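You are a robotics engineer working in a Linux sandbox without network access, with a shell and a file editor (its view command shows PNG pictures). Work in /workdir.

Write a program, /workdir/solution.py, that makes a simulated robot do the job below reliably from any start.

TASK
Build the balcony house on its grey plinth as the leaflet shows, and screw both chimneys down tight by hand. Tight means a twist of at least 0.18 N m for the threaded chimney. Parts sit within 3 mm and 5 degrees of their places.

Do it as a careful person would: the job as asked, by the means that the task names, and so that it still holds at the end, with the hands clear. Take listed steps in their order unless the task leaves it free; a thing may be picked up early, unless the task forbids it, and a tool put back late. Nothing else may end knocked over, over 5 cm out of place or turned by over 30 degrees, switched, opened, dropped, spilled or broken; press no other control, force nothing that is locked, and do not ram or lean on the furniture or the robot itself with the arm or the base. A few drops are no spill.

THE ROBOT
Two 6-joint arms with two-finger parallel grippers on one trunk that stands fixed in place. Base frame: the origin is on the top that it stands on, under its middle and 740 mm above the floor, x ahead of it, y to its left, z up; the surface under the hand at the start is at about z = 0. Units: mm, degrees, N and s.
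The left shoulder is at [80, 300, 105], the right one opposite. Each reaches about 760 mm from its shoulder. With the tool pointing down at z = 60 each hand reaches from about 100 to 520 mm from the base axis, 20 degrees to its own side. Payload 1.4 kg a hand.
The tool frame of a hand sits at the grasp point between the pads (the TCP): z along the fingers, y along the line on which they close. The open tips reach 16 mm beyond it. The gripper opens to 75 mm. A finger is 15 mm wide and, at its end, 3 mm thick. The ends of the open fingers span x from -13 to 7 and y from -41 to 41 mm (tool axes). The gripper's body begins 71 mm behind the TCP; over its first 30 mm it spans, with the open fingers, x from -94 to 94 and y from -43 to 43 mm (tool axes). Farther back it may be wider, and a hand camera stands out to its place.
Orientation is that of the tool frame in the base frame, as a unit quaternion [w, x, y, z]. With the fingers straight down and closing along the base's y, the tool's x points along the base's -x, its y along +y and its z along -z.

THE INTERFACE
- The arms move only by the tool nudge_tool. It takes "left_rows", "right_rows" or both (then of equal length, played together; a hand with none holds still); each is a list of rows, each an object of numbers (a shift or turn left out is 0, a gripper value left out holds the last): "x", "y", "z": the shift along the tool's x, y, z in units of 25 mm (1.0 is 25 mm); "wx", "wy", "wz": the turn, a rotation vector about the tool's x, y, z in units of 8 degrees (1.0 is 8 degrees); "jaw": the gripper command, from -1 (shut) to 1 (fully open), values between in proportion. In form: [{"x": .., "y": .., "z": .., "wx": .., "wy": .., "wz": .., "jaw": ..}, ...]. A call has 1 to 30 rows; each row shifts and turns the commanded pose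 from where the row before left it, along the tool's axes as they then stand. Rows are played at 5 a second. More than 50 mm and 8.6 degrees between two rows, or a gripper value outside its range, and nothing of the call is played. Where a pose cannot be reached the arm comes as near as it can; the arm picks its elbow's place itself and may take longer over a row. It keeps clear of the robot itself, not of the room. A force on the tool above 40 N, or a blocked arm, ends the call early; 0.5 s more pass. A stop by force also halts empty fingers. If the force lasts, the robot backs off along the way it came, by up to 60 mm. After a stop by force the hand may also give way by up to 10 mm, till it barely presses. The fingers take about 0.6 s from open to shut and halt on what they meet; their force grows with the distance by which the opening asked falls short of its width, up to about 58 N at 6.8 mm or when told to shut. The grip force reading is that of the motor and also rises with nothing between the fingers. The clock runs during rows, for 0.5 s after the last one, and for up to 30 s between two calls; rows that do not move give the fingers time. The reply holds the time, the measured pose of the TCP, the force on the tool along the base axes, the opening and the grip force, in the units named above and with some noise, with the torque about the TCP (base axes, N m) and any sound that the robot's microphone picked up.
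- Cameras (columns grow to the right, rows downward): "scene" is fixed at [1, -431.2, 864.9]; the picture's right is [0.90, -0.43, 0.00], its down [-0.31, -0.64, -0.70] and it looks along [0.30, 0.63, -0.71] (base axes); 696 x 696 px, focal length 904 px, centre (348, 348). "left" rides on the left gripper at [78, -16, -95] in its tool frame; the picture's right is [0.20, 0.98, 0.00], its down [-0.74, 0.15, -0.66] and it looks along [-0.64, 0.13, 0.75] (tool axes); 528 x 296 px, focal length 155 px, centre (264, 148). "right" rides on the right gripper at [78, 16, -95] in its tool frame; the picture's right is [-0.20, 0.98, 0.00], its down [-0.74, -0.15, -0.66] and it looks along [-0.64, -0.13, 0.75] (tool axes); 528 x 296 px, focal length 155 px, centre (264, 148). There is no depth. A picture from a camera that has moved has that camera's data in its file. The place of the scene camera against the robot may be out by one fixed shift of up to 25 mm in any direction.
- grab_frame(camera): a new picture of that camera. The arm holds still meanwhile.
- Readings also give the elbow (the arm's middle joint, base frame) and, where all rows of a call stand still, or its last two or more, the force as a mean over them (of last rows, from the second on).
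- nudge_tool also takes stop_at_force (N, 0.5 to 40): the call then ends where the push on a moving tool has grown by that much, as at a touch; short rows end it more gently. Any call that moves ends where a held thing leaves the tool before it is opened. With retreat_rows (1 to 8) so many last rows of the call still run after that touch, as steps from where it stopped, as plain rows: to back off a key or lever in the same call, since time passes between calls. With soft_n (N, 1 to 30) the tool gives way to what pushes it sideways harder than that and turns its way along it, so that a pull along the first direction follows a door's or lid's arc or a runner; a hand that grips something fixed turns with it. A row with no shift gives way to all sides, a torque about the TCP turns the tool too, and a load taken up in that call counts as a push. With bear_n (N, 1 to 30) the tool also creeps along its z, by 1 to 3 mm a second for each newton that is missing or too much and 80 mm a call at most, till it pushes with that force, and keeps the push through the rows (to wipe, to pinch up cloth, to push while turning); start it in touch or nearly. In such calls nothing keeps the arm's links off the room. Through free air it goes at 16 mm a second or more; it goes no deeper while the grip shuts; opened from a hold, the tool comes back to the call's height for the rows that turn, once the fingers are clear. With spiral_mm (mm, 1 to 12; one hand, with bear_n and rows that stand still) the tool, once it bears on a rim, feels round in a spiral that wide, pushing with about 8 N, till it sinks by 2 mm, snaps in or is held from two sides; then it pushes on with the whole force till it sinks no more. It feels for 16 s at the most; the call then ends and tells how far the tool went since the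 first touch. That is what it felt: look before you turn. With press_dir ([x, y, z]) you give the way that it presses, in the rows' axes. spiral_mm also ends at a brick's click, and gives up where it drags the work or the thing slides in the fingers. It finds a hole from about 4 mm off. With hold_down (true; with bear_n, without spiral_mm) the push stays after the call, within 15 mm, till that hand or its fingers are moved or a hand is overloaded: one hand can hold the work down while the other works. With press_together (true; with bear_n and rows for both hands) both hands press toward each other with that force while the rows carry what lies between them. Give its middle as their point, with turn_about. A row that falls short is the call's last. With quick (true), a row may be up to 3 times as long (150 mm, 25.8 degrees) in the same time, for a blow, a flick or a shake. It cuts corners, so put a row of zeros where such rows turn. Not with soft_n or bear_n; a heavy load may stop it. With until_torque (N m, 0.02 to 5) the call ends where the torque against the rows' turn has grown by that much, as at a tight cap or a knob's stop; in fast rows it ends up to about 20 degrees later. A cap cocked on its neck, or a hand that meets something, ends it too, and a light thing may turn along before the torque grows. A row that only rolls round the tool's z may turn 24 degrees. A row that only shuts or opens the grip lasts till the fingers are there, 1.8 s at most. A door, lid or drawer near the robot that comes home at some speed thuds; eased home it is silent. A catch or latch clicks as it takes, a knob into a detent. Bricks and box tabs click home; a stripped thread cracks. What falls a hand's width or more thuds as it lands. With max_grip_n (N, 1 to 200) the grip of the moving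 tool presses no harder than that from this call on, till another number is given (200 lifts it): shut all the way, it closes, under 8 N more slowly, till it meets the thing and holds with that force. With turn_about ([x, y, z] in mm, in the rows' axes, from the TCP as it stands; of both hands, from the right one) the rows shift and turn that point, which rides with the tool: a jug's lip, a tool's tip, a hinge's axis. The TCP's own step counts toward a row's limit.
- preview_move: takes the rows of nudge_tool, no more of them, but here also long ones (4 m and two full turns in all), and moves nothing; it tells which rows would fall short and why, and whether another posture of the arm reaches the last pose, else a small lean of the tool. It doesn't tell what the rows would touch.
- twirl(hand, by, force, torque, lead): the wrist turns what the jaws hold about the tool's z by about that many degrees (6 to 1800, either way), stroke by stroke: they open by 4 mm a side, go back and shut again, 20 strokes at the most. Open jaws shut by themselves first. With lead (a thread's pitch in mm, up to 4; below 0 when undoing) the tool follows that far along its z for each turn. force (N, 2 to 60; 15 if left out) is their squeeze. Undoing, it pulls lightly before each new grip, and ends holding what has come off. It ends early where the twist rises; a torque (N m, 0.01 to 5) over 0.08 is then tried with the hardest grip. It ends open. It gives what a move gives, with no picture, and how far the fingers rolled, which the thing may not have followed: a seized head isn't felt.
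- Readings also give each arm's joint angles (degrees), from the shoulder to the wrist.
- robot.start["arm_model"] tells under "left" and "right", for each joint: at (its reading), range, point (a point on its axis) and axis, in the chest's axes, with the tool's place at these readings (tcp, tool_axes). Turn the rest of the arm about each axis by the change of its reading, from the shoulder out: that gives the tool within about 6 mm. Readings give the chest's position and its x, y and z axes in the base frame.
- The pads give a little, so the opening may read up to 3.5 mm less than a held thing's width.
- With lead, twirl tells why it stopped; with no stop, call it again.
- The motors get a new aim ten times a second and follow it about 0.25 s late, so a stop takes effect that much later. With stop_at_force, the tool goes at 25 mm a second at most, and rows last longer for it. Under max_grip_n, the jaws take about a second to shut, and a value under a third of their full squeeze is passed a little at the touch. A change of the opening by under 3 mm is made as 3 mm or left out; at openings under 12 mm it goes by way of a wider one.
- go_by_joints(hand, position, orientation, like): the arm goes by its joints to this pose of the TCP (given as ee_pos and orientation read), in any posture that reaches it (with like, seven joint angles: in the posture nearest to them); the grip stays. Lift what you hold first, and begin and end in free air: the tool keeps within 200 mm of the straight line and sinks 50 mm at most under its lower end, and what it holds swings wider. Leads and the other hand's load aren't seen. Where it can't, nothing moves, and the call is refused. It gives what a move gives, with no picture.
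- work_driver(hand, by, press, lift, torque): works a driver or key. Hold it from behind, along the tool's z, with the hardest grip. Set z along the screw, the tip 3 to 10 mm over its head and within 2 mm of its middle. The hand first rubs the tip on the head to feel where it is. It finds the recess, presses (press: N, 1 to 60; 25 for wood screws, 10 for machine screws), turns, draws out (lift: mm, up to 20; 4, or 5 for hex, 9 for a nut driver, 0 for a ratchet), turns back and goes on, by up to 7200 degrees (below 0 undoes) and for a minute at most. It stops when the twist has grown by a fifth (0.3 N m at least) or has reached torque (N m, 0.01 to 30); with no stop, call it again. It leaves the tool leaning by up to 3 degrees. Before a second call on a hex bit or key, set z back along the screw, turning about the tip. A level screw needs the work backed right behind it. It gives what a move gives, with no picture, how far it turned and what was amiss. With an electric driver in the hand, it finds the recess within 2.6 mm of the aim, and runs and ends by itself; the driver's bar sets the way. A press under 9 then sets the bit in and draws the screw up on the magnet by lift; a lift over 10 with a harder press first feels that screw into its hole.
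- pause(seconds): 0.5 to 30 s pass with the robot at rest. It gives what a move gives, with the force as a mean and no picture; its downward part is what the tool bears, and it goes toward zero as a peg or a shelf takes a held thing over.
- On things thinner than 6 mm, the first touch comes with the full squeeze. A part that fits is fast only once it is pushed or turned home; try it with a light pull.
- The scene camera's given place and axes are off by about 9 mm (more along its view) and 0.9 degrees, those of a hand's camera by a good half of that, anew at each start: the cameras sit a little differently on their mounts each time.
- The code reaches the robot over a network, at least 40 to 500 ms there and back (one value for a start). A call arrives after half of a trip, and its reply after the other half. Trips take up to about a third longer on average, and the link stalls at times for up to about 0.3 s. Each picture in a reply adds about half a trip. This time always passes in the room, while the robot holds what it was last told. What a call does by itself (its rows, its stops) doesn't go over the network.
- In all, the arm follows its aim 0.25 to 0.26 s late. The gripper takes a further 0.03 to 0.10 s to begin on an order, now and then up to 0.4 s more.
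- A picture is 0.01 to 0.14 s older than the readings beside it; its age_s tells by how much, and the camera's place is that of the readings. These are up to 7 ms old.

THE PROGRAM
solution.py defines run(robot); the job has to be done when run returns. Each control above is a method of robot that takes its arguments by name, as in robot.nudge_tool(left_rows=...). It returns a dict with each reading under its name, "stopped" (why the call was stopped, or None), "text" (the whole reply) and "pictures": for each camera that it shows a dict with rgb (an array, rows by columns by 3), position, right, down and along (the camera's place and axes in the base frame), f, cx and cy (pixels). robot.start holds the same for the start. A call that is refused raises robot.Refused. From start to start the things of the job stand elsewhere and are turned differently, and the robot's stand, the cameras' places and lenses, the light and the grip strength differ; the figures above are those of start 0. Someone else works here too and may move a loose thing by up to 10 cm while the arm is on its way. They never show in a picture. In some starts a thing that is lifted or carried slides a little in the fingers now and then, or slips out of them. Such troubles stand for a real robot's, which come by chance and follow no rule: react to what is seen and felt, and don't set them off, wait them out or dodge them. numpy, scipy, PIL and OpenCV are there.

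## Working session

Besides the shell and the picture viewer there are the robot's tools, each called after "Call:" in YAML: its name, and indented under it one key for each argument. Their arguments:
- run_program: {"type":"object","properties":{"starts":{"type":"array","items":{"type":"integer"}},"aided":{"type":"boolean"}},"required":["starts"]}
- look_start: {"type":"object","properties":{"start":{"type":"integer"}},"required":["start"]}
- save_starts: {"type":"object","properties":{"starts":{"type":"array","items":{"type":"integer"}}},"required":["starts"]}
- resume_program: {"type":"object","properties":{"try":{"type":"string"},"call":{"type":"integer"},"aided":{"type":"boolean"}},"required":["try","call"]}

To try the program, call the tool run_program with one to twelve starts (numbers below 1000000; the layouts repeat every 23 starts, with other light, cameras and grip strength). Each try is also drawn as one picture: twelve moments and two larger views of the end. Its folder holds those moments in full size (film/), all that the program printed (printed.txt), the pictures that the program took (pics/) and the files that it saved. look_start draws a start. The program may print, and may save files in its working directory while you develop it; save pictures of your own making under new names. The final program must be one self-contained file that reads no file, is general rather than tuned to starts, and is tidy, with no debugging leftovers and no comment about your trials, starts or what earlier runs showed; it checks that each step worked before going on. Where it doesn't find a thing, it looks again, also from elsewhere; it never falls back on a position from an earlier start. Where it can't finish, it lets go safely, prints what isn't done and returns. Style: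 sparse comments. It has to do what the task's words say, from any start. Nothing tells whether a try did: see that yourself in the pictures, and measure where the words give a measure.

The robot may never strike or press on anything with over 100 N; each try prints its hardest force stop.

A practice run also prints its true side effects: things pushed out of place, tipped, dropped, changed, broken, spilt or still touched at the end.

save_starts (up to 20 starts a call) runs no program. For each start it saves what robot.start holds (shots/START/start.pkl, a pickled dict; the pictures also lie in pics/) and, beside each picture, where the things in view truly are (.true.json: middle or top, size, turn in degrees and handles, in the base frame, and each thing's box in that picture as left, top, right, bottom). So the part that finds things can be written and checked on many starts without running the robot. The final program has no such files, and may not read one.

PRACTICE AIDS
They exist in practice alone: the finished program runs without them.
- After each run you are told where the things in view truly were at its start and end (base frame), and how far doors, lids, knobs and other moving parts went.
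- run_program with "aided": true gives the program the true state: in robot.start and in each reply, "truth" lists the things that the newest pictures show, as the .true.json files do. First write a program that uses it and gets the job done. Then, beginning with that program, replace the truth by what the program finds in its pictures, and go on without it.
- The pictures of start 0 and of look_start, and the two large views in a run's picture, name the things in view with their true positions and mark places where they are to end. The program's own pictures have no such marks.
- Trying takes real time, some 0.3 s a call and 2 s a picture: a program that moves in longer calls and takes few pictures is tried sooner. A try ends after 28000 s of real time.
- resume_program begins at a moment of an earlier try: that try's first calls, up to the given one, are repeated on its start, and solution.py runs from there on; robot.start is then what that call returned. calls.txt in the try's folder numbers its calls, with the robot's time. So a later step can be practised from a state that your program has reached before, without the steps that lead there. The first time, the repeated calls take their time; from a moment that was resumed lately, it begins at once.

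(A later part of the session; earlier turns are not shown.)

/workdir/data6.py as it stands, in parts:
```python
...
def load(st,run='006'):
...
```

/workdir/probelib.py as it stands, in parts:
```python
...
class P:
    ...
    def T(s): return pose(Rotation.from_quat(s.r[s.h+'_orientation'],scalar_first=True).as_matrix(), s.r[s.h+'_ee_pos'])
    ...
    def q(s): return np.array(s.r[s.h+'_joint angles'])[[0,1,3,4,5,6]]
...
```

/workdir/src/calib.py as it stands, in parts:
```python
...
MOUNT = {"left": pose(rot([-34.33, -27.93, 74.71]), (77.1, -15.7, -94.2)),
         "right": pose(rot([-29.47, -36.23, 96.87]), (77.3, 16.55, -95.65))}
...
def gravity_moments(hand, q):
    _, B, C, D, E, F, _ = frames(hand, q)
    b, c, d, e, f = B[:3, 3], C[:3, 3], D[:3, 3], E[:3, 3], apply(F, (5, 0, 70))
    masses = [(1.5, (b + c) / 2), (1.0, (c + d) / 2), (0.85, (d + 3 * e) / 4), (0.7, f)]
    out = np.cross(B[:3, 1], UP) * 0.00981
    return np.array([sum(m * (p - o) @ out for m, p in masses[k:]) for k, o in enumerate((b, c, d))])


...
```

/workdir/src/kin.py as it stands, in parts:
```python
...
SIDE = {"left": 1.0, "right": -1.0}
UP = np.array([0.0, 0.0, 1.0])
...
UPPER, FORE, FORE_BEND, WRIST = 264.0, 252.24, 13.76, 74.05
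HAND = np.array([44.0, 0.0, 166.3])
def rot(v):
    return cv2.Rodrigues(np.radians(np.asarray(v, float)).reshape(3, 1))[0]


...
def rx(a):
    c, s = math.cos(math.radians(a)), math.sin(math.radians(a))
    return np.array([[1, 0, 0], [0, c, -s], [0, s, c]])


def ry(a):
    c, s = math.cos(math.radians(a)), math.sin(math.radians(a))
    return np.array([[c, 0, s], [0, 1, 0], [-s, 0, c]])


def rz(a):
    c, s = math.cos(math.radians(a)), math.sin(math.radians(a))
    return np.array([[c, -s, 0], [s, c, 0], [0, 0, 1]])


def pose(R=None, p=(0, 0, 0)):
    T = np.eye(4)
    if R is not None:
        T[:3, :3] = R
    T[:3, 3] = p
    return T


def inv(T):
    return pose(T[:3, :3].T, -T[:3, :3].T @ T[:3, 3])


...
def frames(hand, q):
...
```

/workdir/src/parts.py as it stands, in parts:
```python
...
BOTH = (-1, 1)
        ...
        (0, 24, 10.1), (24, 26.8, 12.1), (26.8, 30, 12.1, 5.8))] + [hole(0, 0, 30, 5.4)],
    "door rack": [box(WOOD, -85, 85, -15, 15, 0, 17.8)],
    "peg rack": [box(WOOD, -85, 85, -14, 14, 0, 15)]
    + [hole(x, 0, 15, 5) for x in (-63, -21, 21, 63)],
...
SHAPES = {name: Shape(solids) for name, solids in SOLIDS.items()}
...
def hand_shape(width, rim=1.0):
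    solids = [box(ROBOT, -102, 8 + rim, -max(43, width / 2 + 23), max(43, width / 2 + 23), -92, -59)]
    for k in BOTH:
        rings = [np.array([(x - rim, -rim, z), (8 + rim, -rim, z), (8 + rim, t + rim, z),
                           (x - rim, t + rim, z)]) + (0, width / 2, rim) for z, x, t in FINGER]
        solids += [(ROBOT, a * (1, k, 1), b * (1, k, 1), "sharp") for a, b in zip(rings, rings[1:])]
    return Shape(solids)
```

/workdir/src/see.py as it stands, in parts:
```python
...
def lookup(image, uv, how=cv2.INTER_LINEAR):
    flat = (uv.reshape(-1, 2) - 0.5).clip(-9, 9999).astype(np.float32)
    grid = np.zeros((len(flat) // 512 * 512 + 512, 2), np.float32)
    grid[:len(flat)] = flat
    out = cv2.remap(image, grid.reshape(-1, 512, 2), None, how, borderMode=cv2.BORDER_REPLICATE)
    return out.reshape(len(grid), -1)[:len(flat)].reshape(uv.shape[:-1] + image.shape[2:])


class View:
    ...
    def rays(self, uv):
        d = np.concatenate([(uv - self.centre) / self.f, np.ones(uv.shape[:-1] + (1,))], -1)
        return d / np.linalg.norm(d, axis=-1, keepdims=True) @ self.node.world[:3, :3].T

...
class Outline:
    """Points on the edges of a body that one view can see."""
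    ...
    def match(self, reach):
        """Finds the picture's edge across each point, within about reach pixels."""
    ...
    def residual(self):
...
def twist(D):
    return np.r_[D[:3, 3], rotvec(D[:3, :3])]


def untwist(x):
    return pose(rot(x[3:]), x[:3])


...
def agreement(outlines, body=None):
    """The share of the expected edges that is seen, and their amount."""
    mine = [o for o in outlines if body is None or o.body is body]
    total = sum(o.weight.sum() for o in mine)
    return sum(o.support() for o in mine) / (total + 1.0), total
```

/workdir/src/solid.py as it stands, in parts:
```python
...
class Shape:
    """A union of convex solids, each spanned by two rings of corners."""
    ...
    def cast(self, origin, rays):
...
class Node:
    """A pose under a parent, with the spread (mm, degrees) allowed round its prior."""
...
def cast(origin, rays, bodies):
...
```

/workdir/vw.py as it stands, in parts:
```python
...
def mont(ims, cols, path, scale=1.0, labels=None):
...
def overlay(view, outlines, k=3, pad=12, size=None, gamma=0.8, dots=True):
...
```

```bash
cd /workdir; cat > an2.py <<'E'
from data6 import *
def fkx(h,q,e):
    s=SIDE[h]
    A=pose(None,(60,300*s,0))@untwist(e['base'])@pose(rz(-s*q[0]),(0,0,105))
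    L=e['link'].reshape(-1,3); Tw=e['twist'].reshape(-1,3)
    B=A@pose(rot(Tw[0])@ry(q[1]),(20,0,0)+L[0]); C=B@pose(rot(Tw[1])@ry(q[2]-FORE_BEND),(0,0,UPPER)+L[1]); D=C@pose(rot(Tw[2])@ry(q[3]+FORE_BEND),(0,0,FORE)+L[2])
    E=D@pose(rot(Tw[3])@rx(-s*(q[4]-90)),(0,0,WRIST)+L[3]); F=E@pose(rot(Tw[4])@rz(-s*q[5]),L[4])
    return F@pose(None,HAND)
SP=dict(off=[2]*6,mount=[4]*3+[.6]*3,sag=[.3,.3,.8,.8],play=[.2]*6,base=[6,6,6,.8,.8,.1],link=[2]*15,twist=[.4]*15,gain=[.01]*6)
def fit(h,W,use):
    def un(x):
        e={k:np.zeros(len(v)) for k,v in SP.items()}; i=0
        for k in use: e[k]=x[i:i+len(SP[k])]*SP[k]; i+=len(SP[k])
        return e
    for w in W:
        F=frames(h,w['q']); w['g']=np.r_[gravity_moments(h,w['q']),0.7*0.00981*np.cross(F[5][:3,2]*70,-UP)@F[3][:3,0]*-SIDE[h]]
        w['L']=np.linalg.cholesky(np.linalg.inv(4*np.linalg.inv(w['H'])+np.diag(np.square([.3,.3,.3,.07,.07,.07])))).T
    def miss(x):
        e=un(x)
        return np.array([twist(inv(w['C'])@fkx(h,w['q']+e['off']+np.r_[0,e['sag']*w['g'],0]-e['play']*w['dirs']+e['gain']*(w['q']-[0,0,80,50,90,0]),e)@MOUNT[h]@untwist(e['mount'])) for w in W])
    f=lambda x:np.r_[np.concatenate([w['L']@m for w,m in zip(W,miss(x))]),x]
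    o=least_squares(f,np.zeros(sum(len(SP[k]) for k in use)),method='lm',max_nfev=400)
    m=miss(o.x); return un(o.x),2*o.cost+np.linalg.slogdet(o.jac.T@o.jac)[1],np.sqrt((m[:,:3]**2).mean()),np.sqrt((m[:,3:]**2).mean())
if __name__=='__main__':
  b=['off','mount','sag','play']
  for st in (0,1,4,5,14,16):
    out,_=pickle.load(open(f'runs/006_start{st}/fit.pkl','rb'))
    for h in SIDE:
        W=[o for o in out if o['cam']==h]
        R=[fit(h,W,u) for u in (b[:2],b,b+['base'],b+['link'],b+['base','link'],b+['base','twist'],b+['base','gain'])]
        print(st,h,' | '.join(f'{r[1]:.0f} {r[2]:.2f} {r[3]:.2f}' for r in R))
        print('    ',*[R[2][0][k] for k in b+['base']])
E
python an2.py
```

```text
0 left 1202 2.62 0.31 | 952 2.43 0.29 | 171 1.11 0.17 | 938 2.33 0.29 | 178 1.04 0.16 | 181 1.05 0.16 | 183 1.12 0.17
     [-0.43  0.25  0.52  2.64 -1.58  0.29] [-0.26 -5.97  7.52 -0.29 -0.35 -0.33] [ 0.03 -0.06  0.29  1.  ] [ 0.16  0.01 -0.02 -0.02  0.    0.03] [12.55  1.83 -3.    0.27 -0.89  0.  ]
0 right 292 4.02 0.36 | 234 3.76 0.36 | 142 3.57 0.22 | 239 3.63 0.36 | 148 3.44 0.22 | 150 3.54 0.21 | 152 3.50 0.21
     [-0.74  0.88  0.17  1.89 -2.48 -3.43] [ 1.7  -1.8   5.36 -0.02  0.38 -0.18] [ 0.06 -0.08  0.33  0.29] [ 0.15  0.09  0.02 -0.    0.03  0.03] [ 9.14 -1.72 -3.65 -0.24 -1.2  -0.  ]
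1 left 1070 2.49 0.29 | 883 2.32 0.28 | 190 1.07 0.16 | 861 2.33 0.28 | 197 1.01 0.15 | 196 1.10 0.15 | 203 1.11 0.16
     [-1.01  0.43  1.19  3.14 -2.22 -1.91] [ 2.36  3.1   6.59 -0.39  0.    0.05] [ 0.03 -0.07  0.38  0.77] [ 0.14  0.   -0.03 -0.06  0.03  0.  ] [17.32 -0.98 -2.37  0.3  -1.22  0.  ]
1 right 315 1.20 0.20 | 233 1.19 0.16 | 156 0.62 0.08 | 240 1.20 0.17 | 165 0.61 0.08 | 171 0.64 0.08 | 167 0.62 0.08
     [ 0.02 -0.11  0.33  0.49  0.14  2.77] [-1.61 -3.02  4.28 -0.7  -0.28  0.19] [0.02 0.06 0.22 0.6 ] [ 0.15  0.01 -0.01  0.    0.03  0.01] [ 5.62 -1.92 -1.06 -0.   -0.64  0.  ]
4 left 248 2.00 0.26 | 219 1.81 0.22 | 149 0.74 0.09 | 213 1.55 0.18 | 159 0.73 0.09 | 162 0.73 0.09 | 163 0.73 0.09
     [-0.01  0.11  0.11 -1.24  0.02  2.28] [-1.61 -1.14 -2.94 -0.25  0.35  0.15] [0.04 0.01 0.22 0.36] [0.13 0.03 0.01 0.03 0.04 0.04] [-3.22  1.45 -0.93  0.08 -0.74  0.  ]
4 right 344 5.33 0.64 | 324 5.29 0.63 | 176 3.76 0.47 | 314 5.07 0.58 | 184 3.77 0.47 | 186 3.82 0.47 | 189 3.73 0.47
     [-0.28  0.37  0.1  -2.21 -0.09  1.2 ] [-6.83 -3.97  0.19  0.52 -0.14  0.44] [0.02 0.14 0.2  0.69] [ 0.15  0.01 -0.03 -0.01  0.02  0.04] [-3.33 -0.23  1.49 -0.19 -1.11 -0.  ]
5 left 235 1.61 0.26 | 217 1.74 0.25 | 160 0.44 0.08 | 221 1.64 0.24 | 170 0.47 0.08 | 170 0.40 0.07 | 170 0.38 0.07
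     [ 0.01  0.25  0.05 -0.63  0.1   0.67] [ 0.3   1.42 -2.13 -0.44  0.11 -0.  ] [0.03 0.07 0.29 0.85] [ 0.13 -0.    0.01 -0.    0.07  0.06] [-0.14  0.33  0.17 -0.05 -0.99 -0.  ]
5 right 365 2.46 0.41 | 234 2.11 0.35 | 138 1.05 0.18 | 234 1.79 0.33 | 144 1.02 0.18 | 147 1.06 0.18 | 149 1.07 0.18
     [-0.11  0.7   0.17  2.04 -0.22 -2.6 ] [ 2.82 -0.31  0.99 -0.57 -0.02 -0.5 ] [0.05 0.03 0.39 0.52] [ 0.12  0.04  0.04  0.   -0.05 -0.01] [ 9.86  0.34 -0.69 -0.15 -1.2  -0.  ]
14 left 364 3.89 0.49 | 366 3.73 0.46 | 167 1.69 0.20 | 362 3.59 0.45 | 176 1.66 0.20 | 178 1.64 0.19 | 179 1.63 0.19
     [-0.01  0.65 -0.32 -0.96  0.27  1.09] [ 4.2   0.99  2.37 -0.71  0.37 -0.08] [0.05 0.05 0.15 0.92] [ 0.13 -0.01 -0.01  0.02  0.04  0.06] [-1.9   0.16 -1.36  0.03 -1.32  0.  ]
14 right 271 3.97 0.50 | 230 3.99 0.51 | 149 4.30 0.51 | 228 3.88 0.50 | 154 4.34 0.51 | 157 4.27 0.47 | 158 4.27 0.51
     [ 0.62  0.23  0.85  2.21  1.72 -2.54] [-2.7  -2.12  3.64  0.36  0.29  0.12] [ 0.07 -0.07  0.29  0.46] [ 0.15  0.02 -0.02 -0.01  0.04  0.04] [10.36  1.9  -1.48 -0.03 -0.88  0.  ]
16 left 620 2.51 0.38 | 517 2.50 0.37 | 169 2.02 0.28 | 514 2.53 0.36 | 179 2.03 0.28 | 179 1.98 0.27 | 183 2.07 0.28
     [-0.85  0.35 -0.03  1.97 -2.87  2.28] [-1.33 -1.07 -2.95 -0.43 -0.31 -0.44] [ 0.04 -0.01  0.31  0.76] [0.16 0.04 0.04 0.01 0.02 0.06] [ 8.77  4.36 -3.78  0.22 -0.99  0.  ]
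16 right 444 1.65 0.32 | 327 1.62 0.29 | 165 0.58 0.07 | 332 1.51 0.28 | 174 0.60 0.07 | 176 0.61 0.07 | 177 0.60 0.07
     [ 0.21  0.62 -0.07  0.8   0.27  1.83] [-6.93 -0.94 -4.32 -0.44 -0.64  0.08] [0.03 0.05 0.36 1.23] [ 0.18 -0.01 -0.03  0.01  0.05  0.03] [ 5.54 -2.16 -0.41  0.12 -1.23  0.  ]
```

```bash
cd /workdir; cat > an3.py <<'E'
from an2 import *
R=[]
for st in (0,1,4,5,14,16):
    out,_=pickle.load(open(f'runs/006_start{st}/fit.pkl','rb')); V,B=load(st)
    for h in SIDE:
        e=fit(h,[o for o in out if o['cam']==h],['off','mount','sag','play','base'])[0]
        pic=dict([v for v in V if v.cam==h][0].pic); pic['rgb']=np.mean([v.rgb for v in V if v.cam==h],0)
        R.append((st,h,e,pic))
pickle.dump(R,open('fing.pkl','wb'))
ims=[]
for st,h,e,pic in [R[3],R[6]]:
    pic['rgb']=pic['rgb'].astype(np.uint8)
    v=View(pic,Node(MOUNT[h]@untwist(e['mount']))); b=Node(np.eye(4),None,None,hand_shape(75,0))
    ims.append(overlay(v,[Outline(v,b)],k=5,gamma=0.6))
mont(ims,1,'v/a.png')
E
python an3.py
```

```text
(no output)
```

View /workdir/v/a.png

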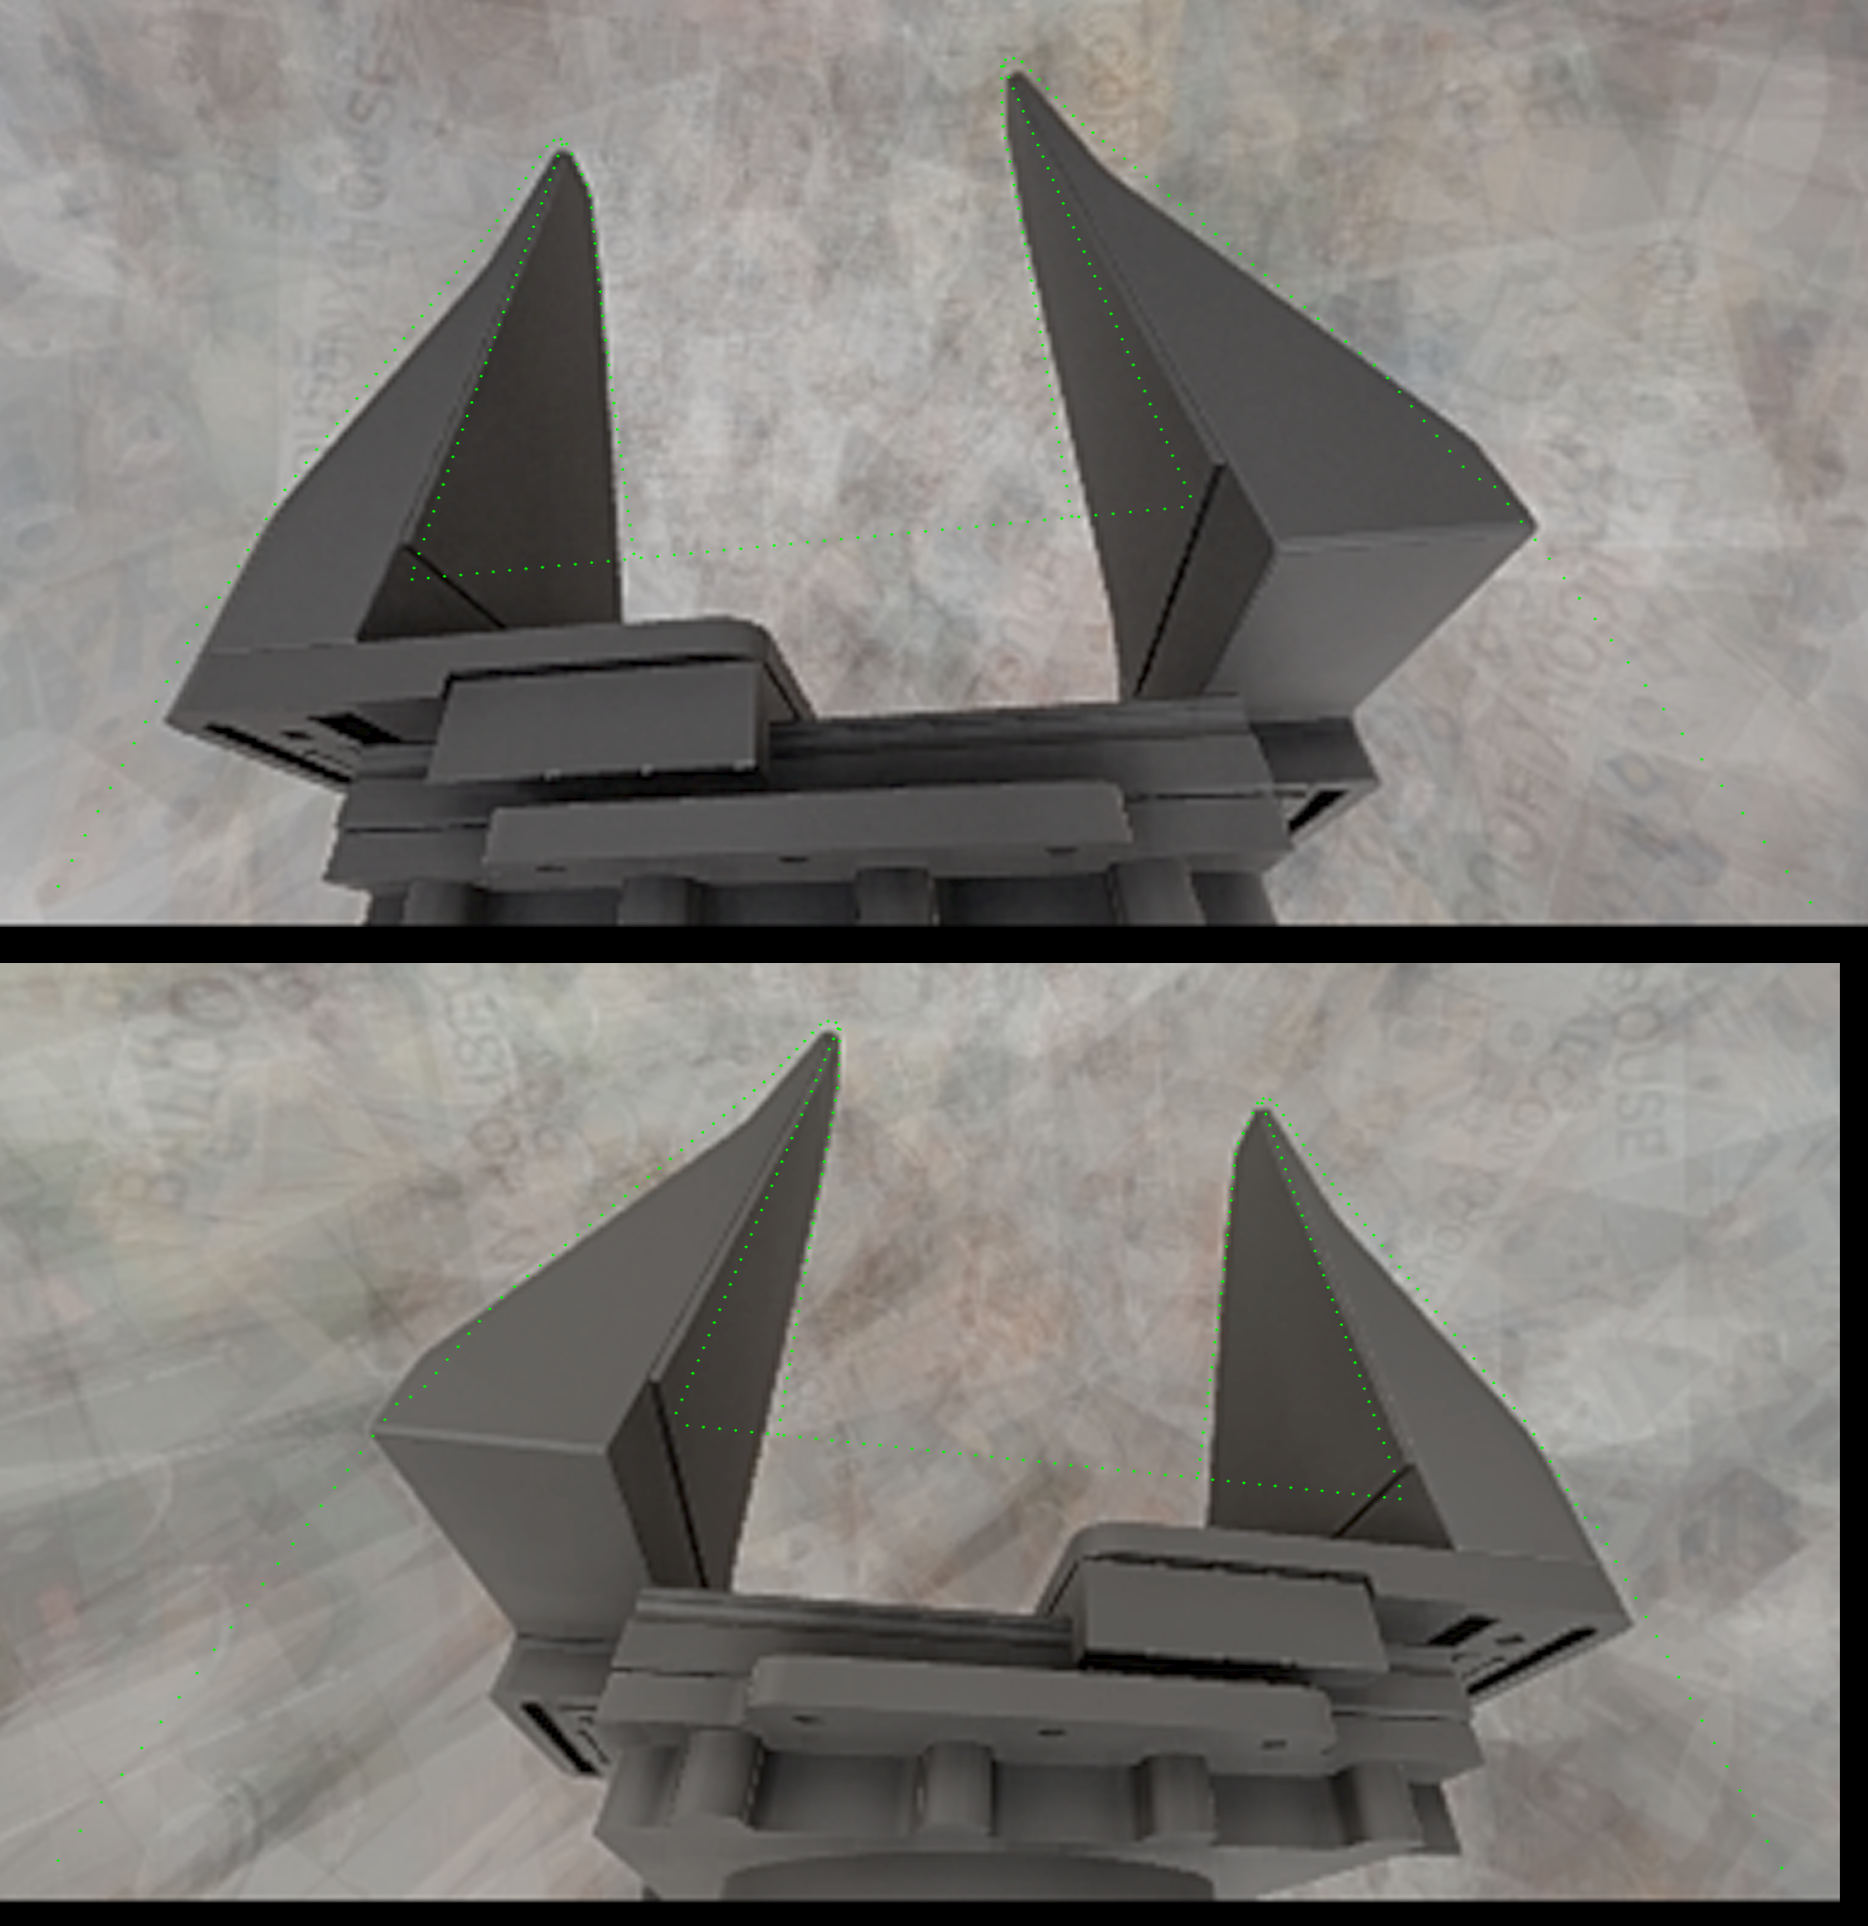

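```bash
cd /workdir; cat > an4.py <<'E'
from data6 import *
R=pickle.load(open('fing.pkl','rb'))
P0=dict(zt=12.5,xt=-3.,tt=2.,z1=-1.,x1=-16.,z2=-15.,t2=7.,z3=-50.,t3=22.,x3=-66.,z4=-60.,t4=23.,xf=8.,xft=7.,g2=0.,g4=3.,bx=8.,by=29.,b0=-85.,b1=-91.)
def solids(p):
    I=lambda z,zs,vs:np.interp(-z,-np.array(zs),vs)
    zs=[p['zt'],p['z1'],p['z2'],p['z3'],p['z4']]
    S=[(z,I(z,[zs[0],zs[1],zs[3],zs[4]],[p['xt'],p['x1'],p['x3'],-100]),I(z,[zs[0],zs[4]],[p['xft'],p['xf']]),I(z,[zs[0],zs[2],zs[4]],[0,p['g2'],p['g4']]),I(z,[zs[0],zs[2],zs[3],zs[4]],[p['tt'],p['t2'],p['t3'],p['t4']])) for z in zs]
    o=[box(STEEL,p['bx']-1,p['bx'],-p['by'],p['by'],p['b1'],p['b0'])]
    for k in BOTH:
        rings=[np.array([(a,c,z),(b,c,z),(b,d,z),(a,d,z)])+(0,37.5,0) for z,a,b,c,d in S]
        o+=[(ROBOT,a*(1,k,1),b*(1,k,1),'sharp') for a,b in zip(rings,rings[1:])]
    return o,np.array(S)
V=[]
mask=Node(np.eye(4),None,None,Shape([box(ROBOT,8.5,9,-80,80,-81,-63)]))
for i,(st,h,e,pic) in enumerate(R):
    k=1 if i in (0,2,3,4,6,8,11) else 2.5
    v=View(pic,Node(MOUNT[h]@untwist(e['mount']),None,np.array([1.2,1.2,1.2,.25,.25,.25])*k),[mask]); v.rgb=v.rgb.astype(np.uint8); V.append(v)
p=dict(P0); keys=list(p); b=Node(np.eye(4),None,None,None)
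for reach in (5,4,3,2,1.5,1.2):
    b.shape=Shape(solids(p)[0]); O=[Outline(v,b) for v in V]
    for o in O: o.match(reach)
    T0=[v.node.T for v in V]; x0=np.array([p[k] for k in keys])
    def res(x):
        sh=Shape(solids(dict(zip(keys,x0+x[:len(keys)])))[0]) if x[:len(keys)].any() else b.shape; r=[]
        for v,o,T,d in zip(V,O,T0,x[len(keys):].reshape(-1,6)):
            v.node.T=T@untwist(d); o.points=sh.a[o.edge]+(sh.b-sh.a)[o.edge]*o.share[:,None]
            r+=[o.residual()[0]*o.w,np.sqrt(np.diag(v.node.info))*twist(inv(v.node.prior)@v.node.T)]
        return np.r_[np.concatenate(r),(x0+x[:len(keys)]-list(P0.values()))/3]
    for o in O: o.w=np.sqrt(o.weight*o.force/(1+(o.residual()[0]/reach/.6)**2)**2)/0.5
    n=len(keys)+72; r0=res(np.zeros(n)); J=np.array([(res(np.eye(n)[i]*.01)-r0)/.01 for i in range(n)]).T
    x=-np.linalg.lstsq(J,r0)[0]; res(x); p=dict(zip(keys,x0+x[:len(keys)]))
    print(agreement(O))
print({k:round(float(v),1) for k,v in p.items()}); print(solids(p)[1])
for v,r in zip(V,R): print(r[:2],twist(v.node.T@inv(v.node.prior)),twist(inv(MOUNT[r[1]])@v.node.T))
b.shape=Shape(solids(p)[0]); mont([overlay(V[i],[Outline(V[i],b)],k=3,gamma=.6) for i in (3,6)],2,'v/a.png')
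E
python an4.py
```

```text
(np.float64(0.6634286526530981), np.float64(2693.599985522245))
(np.float64(0.6739320999237022), np.float64(2768.8736613895835))
(np.float64(0.7079233179547454), np.float64(2691.0565587168435))
(np.float64(0.7298870520896021), np.float64(2687.5660201825262))
(np.float64(0.7395451467827747), np.float64(2711.635831659248))
(np.float64(0.7471570975477301), np.float64(2716.757889340849))
{'zt': 14.6, 'xt': -4.6, 'tt': 2.8, 'z1': 3.2, 'x1': -16.6, 'z2': -11.6, 't2': 7.7, 'z3': -53.2, 't3': 25.6, 'x3': -67.0, 'z4': -61.0, 't4': 26.0, 'xf': 5.1, 'xft': 5.7, 'g2': 1.1, 'g4': 4.3, 'bx': 8.5, 'by': 28.3, 'b0': -84.4, 'b1': -90.9}
[[  14.57   -4.62    5.67    0.      2.81]
 [   3.18  -16.56    5.58    0.46    4.96]
 [ -11.55  -29.75    5.47    1.05    7.74]
 [ -53.2   -67.02    5.16    3.83   25.55]
 [ -60.97 -100.      5.1     4.35   25.96]]
(0, 'left') [-0.29 -0.35  0.58 -0.07 -0.01 -0.21] [-1.04 -6.23  8.09 -0.31 -0.16 -0.44]
(0, 'right') [ 0.15  0.24  1.1   0.24  0.12 -0.12] [ 2.14 -2.54  6.07  0.05  0.27 -0.44]
(1, 'left') [-0.51  0.07  0.45 -0.08  0.08  0.06] [ 2.25  3.32  7.26 -0.33  0.03  0.15]
(1, 'right') [-0.04 -0.3  -0.22  0.09  0.01 -0.23] [-2.07 -2.82  4.18 -0.71 -0.2  -0.04]
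(4, 'left') [ 0.47 -0.62 -0.68 -0.08 -0.22 -0.19] [-2.44 -1.64 -3.83 -0.48  0.5   0.03]
(4, 'right') [-0.35 -0.17  0.25  0.02  0.02 -0.53] [-7.64 -3.77  0.66  0.54  0.18  0.03]
(5, 'left') [-0.2  -0.13 -1.18  0.03 -0.35  0.01] [ 0.31  1.59 -2.93 -0.78  0.03 -0.06]
(5, 'right') [ 0.57  0.57 -0.82  0.04  0.35  0.08] [ 3.55  0.43 -0.04 -0.24 -0.15 -0.51]
(14, 'left') [-0.15 -0.49 -0.05  0.   -0.03 -0.29] [ 3.31  0.97  2.34 -0.74  0.56 -0.31]
(14, 'right') [ 0.07  0.13 -0.23 -0.    0.21  0.54] [-1.78 -1.62  3.4   0.57 -0.1   0.51]
(16, 'left') [ 0.17 -0.52  0.62 -0.23  0.24 -0.61] [-3.13 -1.26 -2.64 -0.24  0.3  -0.73]
(16, 'right') [ 0.27  0.07 -0.55  0.11  0.1  -0.11] [-6.84 -0.61 -4.92 -0.36 -0.67 -0.08]
```

View /workdir/v/a.png

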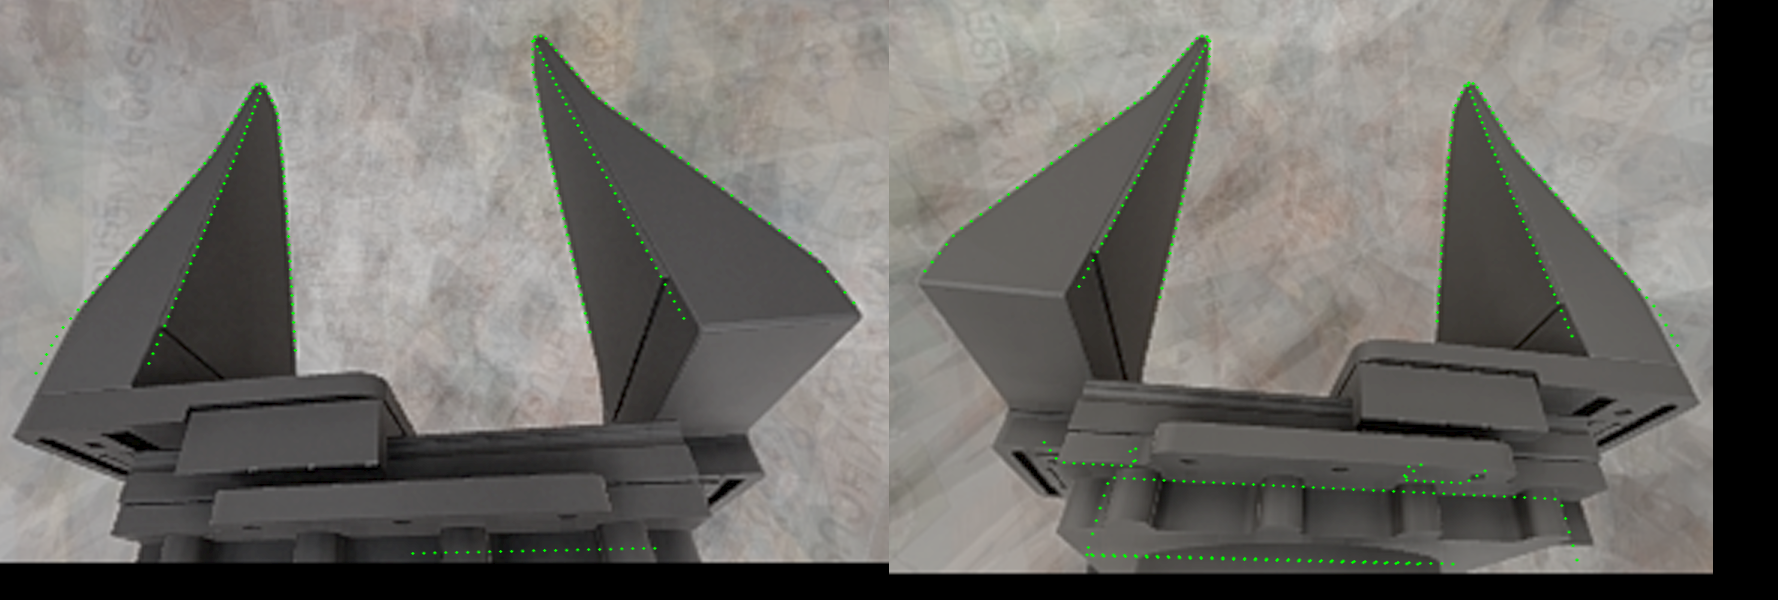

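```bash
cd /workdir; sed -i "s/    o=\[box(STEEL,p\['bx'\].*/    o=[]/; s/-80,80,-81,-63/-80,80,-81,-57/" an4.py; python an4.py | sed -n 6,12p
cat > an5.py <<'E'
from data6 import *
def aligned(st):
    V,B=load(st); out,BT=pickle.load(open(f'runs/006_start{st}/fit.pkl','rb'))
    for v,o in zip(V,out):
        v.node.put(o['C'],[2,2,2,.3,.3,.3]); v.ag=o['ag'][0]
        if v.cam!='scene': v.robot_bodies=[Node(inv(MOUNT[v.cam]),v.node,None,hand_shape(75,6))]
    for b,(k,T) in zip(B,BT): b.T=T
    d=[b for b in B if b.kind=='door'][0]
    for k,dx in (('door rack',0),('peg rack',-71)):
        B.append(Node(pose(rz(-90),[d.T[0,3]+dx,d.T[1,3],0]),None,[1]*6,SHAPES[k])); B[-1].kind=k
    return V,B
def grey(v):
    uv=np.stack(np.meshgrid(np.arange(3,v.size[0],6),np.arange(3,v.size[1],6)),-1).reshape(-1,2)+.5
    r=v.rays(uv); p=v.eye-r*(v.eye[2]/np.minimum(r[:,2:],-1e-3))
    ok=(p[:,0]>50)&(p[:,0]<540)&(abs(p[:,1])<650)&(cast(v.eye,r,v.robot_bodies)[1]==0)
    c=np.log(lookup(v.rgb,uv[ok])+8.)
    if len(c)<30: return None
    m=np.median(c,0)
    for k in range(3):
        d=c-m; w=np.exp(-(d.std(1)/0.04)**2-(d.mean(1)/0.35)**2)+1e-9; m=w@c/w.sum()
    return m
if __name__=='__main__':
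    X=[];Y=[]
    for st in (0,1,4,5,14,16):
        V,B=aligned(st); gs={}
        for v in V:
            g=grey(v)
            if g is None or v.ag<0.74: continue
            gs.setdefault(v.cam,[]).append(g)
            uv=np.random.rand(12000,2)*v.size
            P=[cast(v.eye,v.rays(uv+d),B+v.robot_bodies) for d in ((0,0),(1,.5),(-1,.5),(0,-1))]
            r=v.rays(uv); p=v.eye-r*(v.eye[2]/np.minimum(r[:,2:],-1e-3)); pl=[b for b in B if b.kind=='plinth'][0].T[1,3]
            ok=np.all([q[1]==P[0][1] for q in P],0)&((P[0][1]>0)|((p[:,0]>170)&(p[:,0]<520)&(abs(p[:,1]-pl-50)<280)))
            X.append(np.log(lookup(v.rgb,uv[ok])+8.)-g); Y.append(P[0][1][ok])
        print(st,{k:(np.exp(np.mean(g,0)).round(),np.std(np.array(g)@OPPONENT.T,0).round(3)) for k,g in gs.items()})
    X=np.concatenate(X)@OPPONENT.T; Y=np.concatenate(Y); np.savez('col.npz',X=X,Y=Y)
    N='NOTHING WHITE STONE STEEL BLUE RED BROWN CLAY GREEN YELLOW WOOD DARK PAPER ROBOT'.split()
    im=np.zeros((700,1900,3),np.uint8)+20
    COL=[(90,90,90),(255,255,255),(200,0,200),(0,200,200),(60,90,255),(255,0,0),(130,70,30),(255,130,60),(0,220,0),(255,255,0),(160,160,60),(60,60,120),(0,0,0),(0,0,0)]
    for k,n in enumerate(N):
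        x=X[Y==k]
        if len(x): print(n,len(x),*np.percentile(x,[5,50,95],axis=0))
        for a in x[np.random.permutation(len(x))[:1500]] if k<12 else []:
            cv2.circle(im,(int(250+a[1]*300),int(250-a[2]*300)),1,COL[k],-1)
            cv2.circle(im,(int(850+a[1]*300),int(200-a[0]*230)),1,COL[k],-1)
            if k<3: cv2.circle(im,(int(1450+(a[1]-a[2])*1000),int(200-a[0]*330)),1,COL[k],-1)
    mont([im],1,'v/a.png')
E
python an5.py
```

```text
(np.float64(0.90162677533879), np.float64(2005.3373907091107))
{'zt': 14.6, 'xt': -4.4, 'tt': 2.8, 'z1': 3.6, 'x1': -16.0, 'z2': -11.8, 't2': 7.6, 'z3': -51.2, 't3': 24.2, 'x3': -63.5, 'z4': -61.6, 't4': 28.2, 'xf': 5.7, 'xft': 5.8, 'g2': 0.9, 'g4': 4.1, 'bx': 8.0, 'by': 29.0, 'b0': -85.0, 'b1': -91.0}
[[  14.56   -4.44    5.82    0.      2.75]
 [   3.57  -16.04    5.8     0.39    4.77]
 [ -11.78  -29.34    5.79    0.94    7.59]
 [ -51.17  -63.47    5.75    3.4    24.16]
 [ -61.61 -100.      5.74    4.06   28.23]]
0 {'scene': (array([132., 132., 129.]), array([0.02, 0.  , 0.  ])), 'left': (array([124., 126., 123.]), array([0.09, 0.  , 0.01])), 'right': (array([111., 110., 108.]), array([0.05, 0.  , 0.  ]))}
1 {'left': (array([136., 138., 136.]), array([0.07, 0.  , 0.  ])), 'right': (array([124., 126., 127.]), array([0.09, 0.  , 0.  ]))}
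4 {'left': (array([126., 123., 119.]), array([0.09, 0.06, 0.04])), 'right': (array([130., 127., 123.]), array([0.09, 0.  , 0.  ]))}
5 {'scene': (array([138., 137., 133.]), array([0.04, 0.  , 0.  ])), 'left': (array([137., 139., 135.]), array([0.08, 0.01, 0.02])), 'right': (array([128., 125., 118.]), array([0.07, 0.  , 0.  ]))}
14 {'scene': (array([127., 131., 130.]), array([0.03, 0.  , 0.  ])), 'left': (array([130., 129., 129.]), array([0.07, 0.  , 0.  ])), 'right': (array([131., 131., 128.]), array([0.04, 0.  , 0.  ]))}
16 {'left': (array([115., 112., 110.]), array([0.12, 0.06, 0.04])), 'right': (array([118., 114., 110.]), array([0.17, 0.09, 0.08]))}
NOTHING 159852 [-0.41 -0.02 -0.02] [-0. -0.  0.] [0.18 0.02 0.02]
WHITE 20043 [-0.48  0.01 -0.1 ] [ 0.41  0.02 -0.03] [ 0.59  0.07 -0.01]
STONE 18932 [-0.64  0.05 -0.16] [-0.16  0.1  -0.13] [ 0.02  0.12 -0.07]
STEEL 804 [-0.88 -0.   -0.18] [-0.55  0.04 -0.06] [0.36 0.13 0.01]
BLUE 2232 [-1.84 -0.32  0.11] [-1.03 -0.16  0.38] [-0.38  0.02  0.58]
RED 2554 [-1.78  0.39 -0.61] [-0.76  0.81 -0.43] [-0.15  1.1  -0.22]
BROWN 19661 [-1.33  0.29 -0.57] [-0.81  0.44 -0.42] [-0.49  0.56 -0.25]
CLAY 9746 [-0.9   0.44 -0.59] [-0.37  0.55 -0.46] [-0.05  0.67 -0.36]
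GREEN 472 [-1.64 -0.35 -0.46] [-0.5  -0.19 -0.15] [-0.11  0.01 -0.08]
YELLOW 695 [-0.99  0.1  -0.81] [-0.13  0.16 -0.49] [ 0.32  0.28 -0.35]
WOOD 5083 [-1.17  0.2  -0.57] [-0.18  0.27 -0.41] [ 0.06  0.35 -0.27]
DARK 669 [-2.62 -0.   -0.89] [-1.71  0.33 -0.22] [-0.31  1.15 -0.01]
PAPER 74642 [-0.74  0.   -0.19] [ 0.37  0.02 -0.03] [ 0.54  0.18 -0.  ]
ROBOT 472761 [-2.   -0.05 -0.37] [-0.78  0.04 -0.04] [0.42 0.33 0.03]
```

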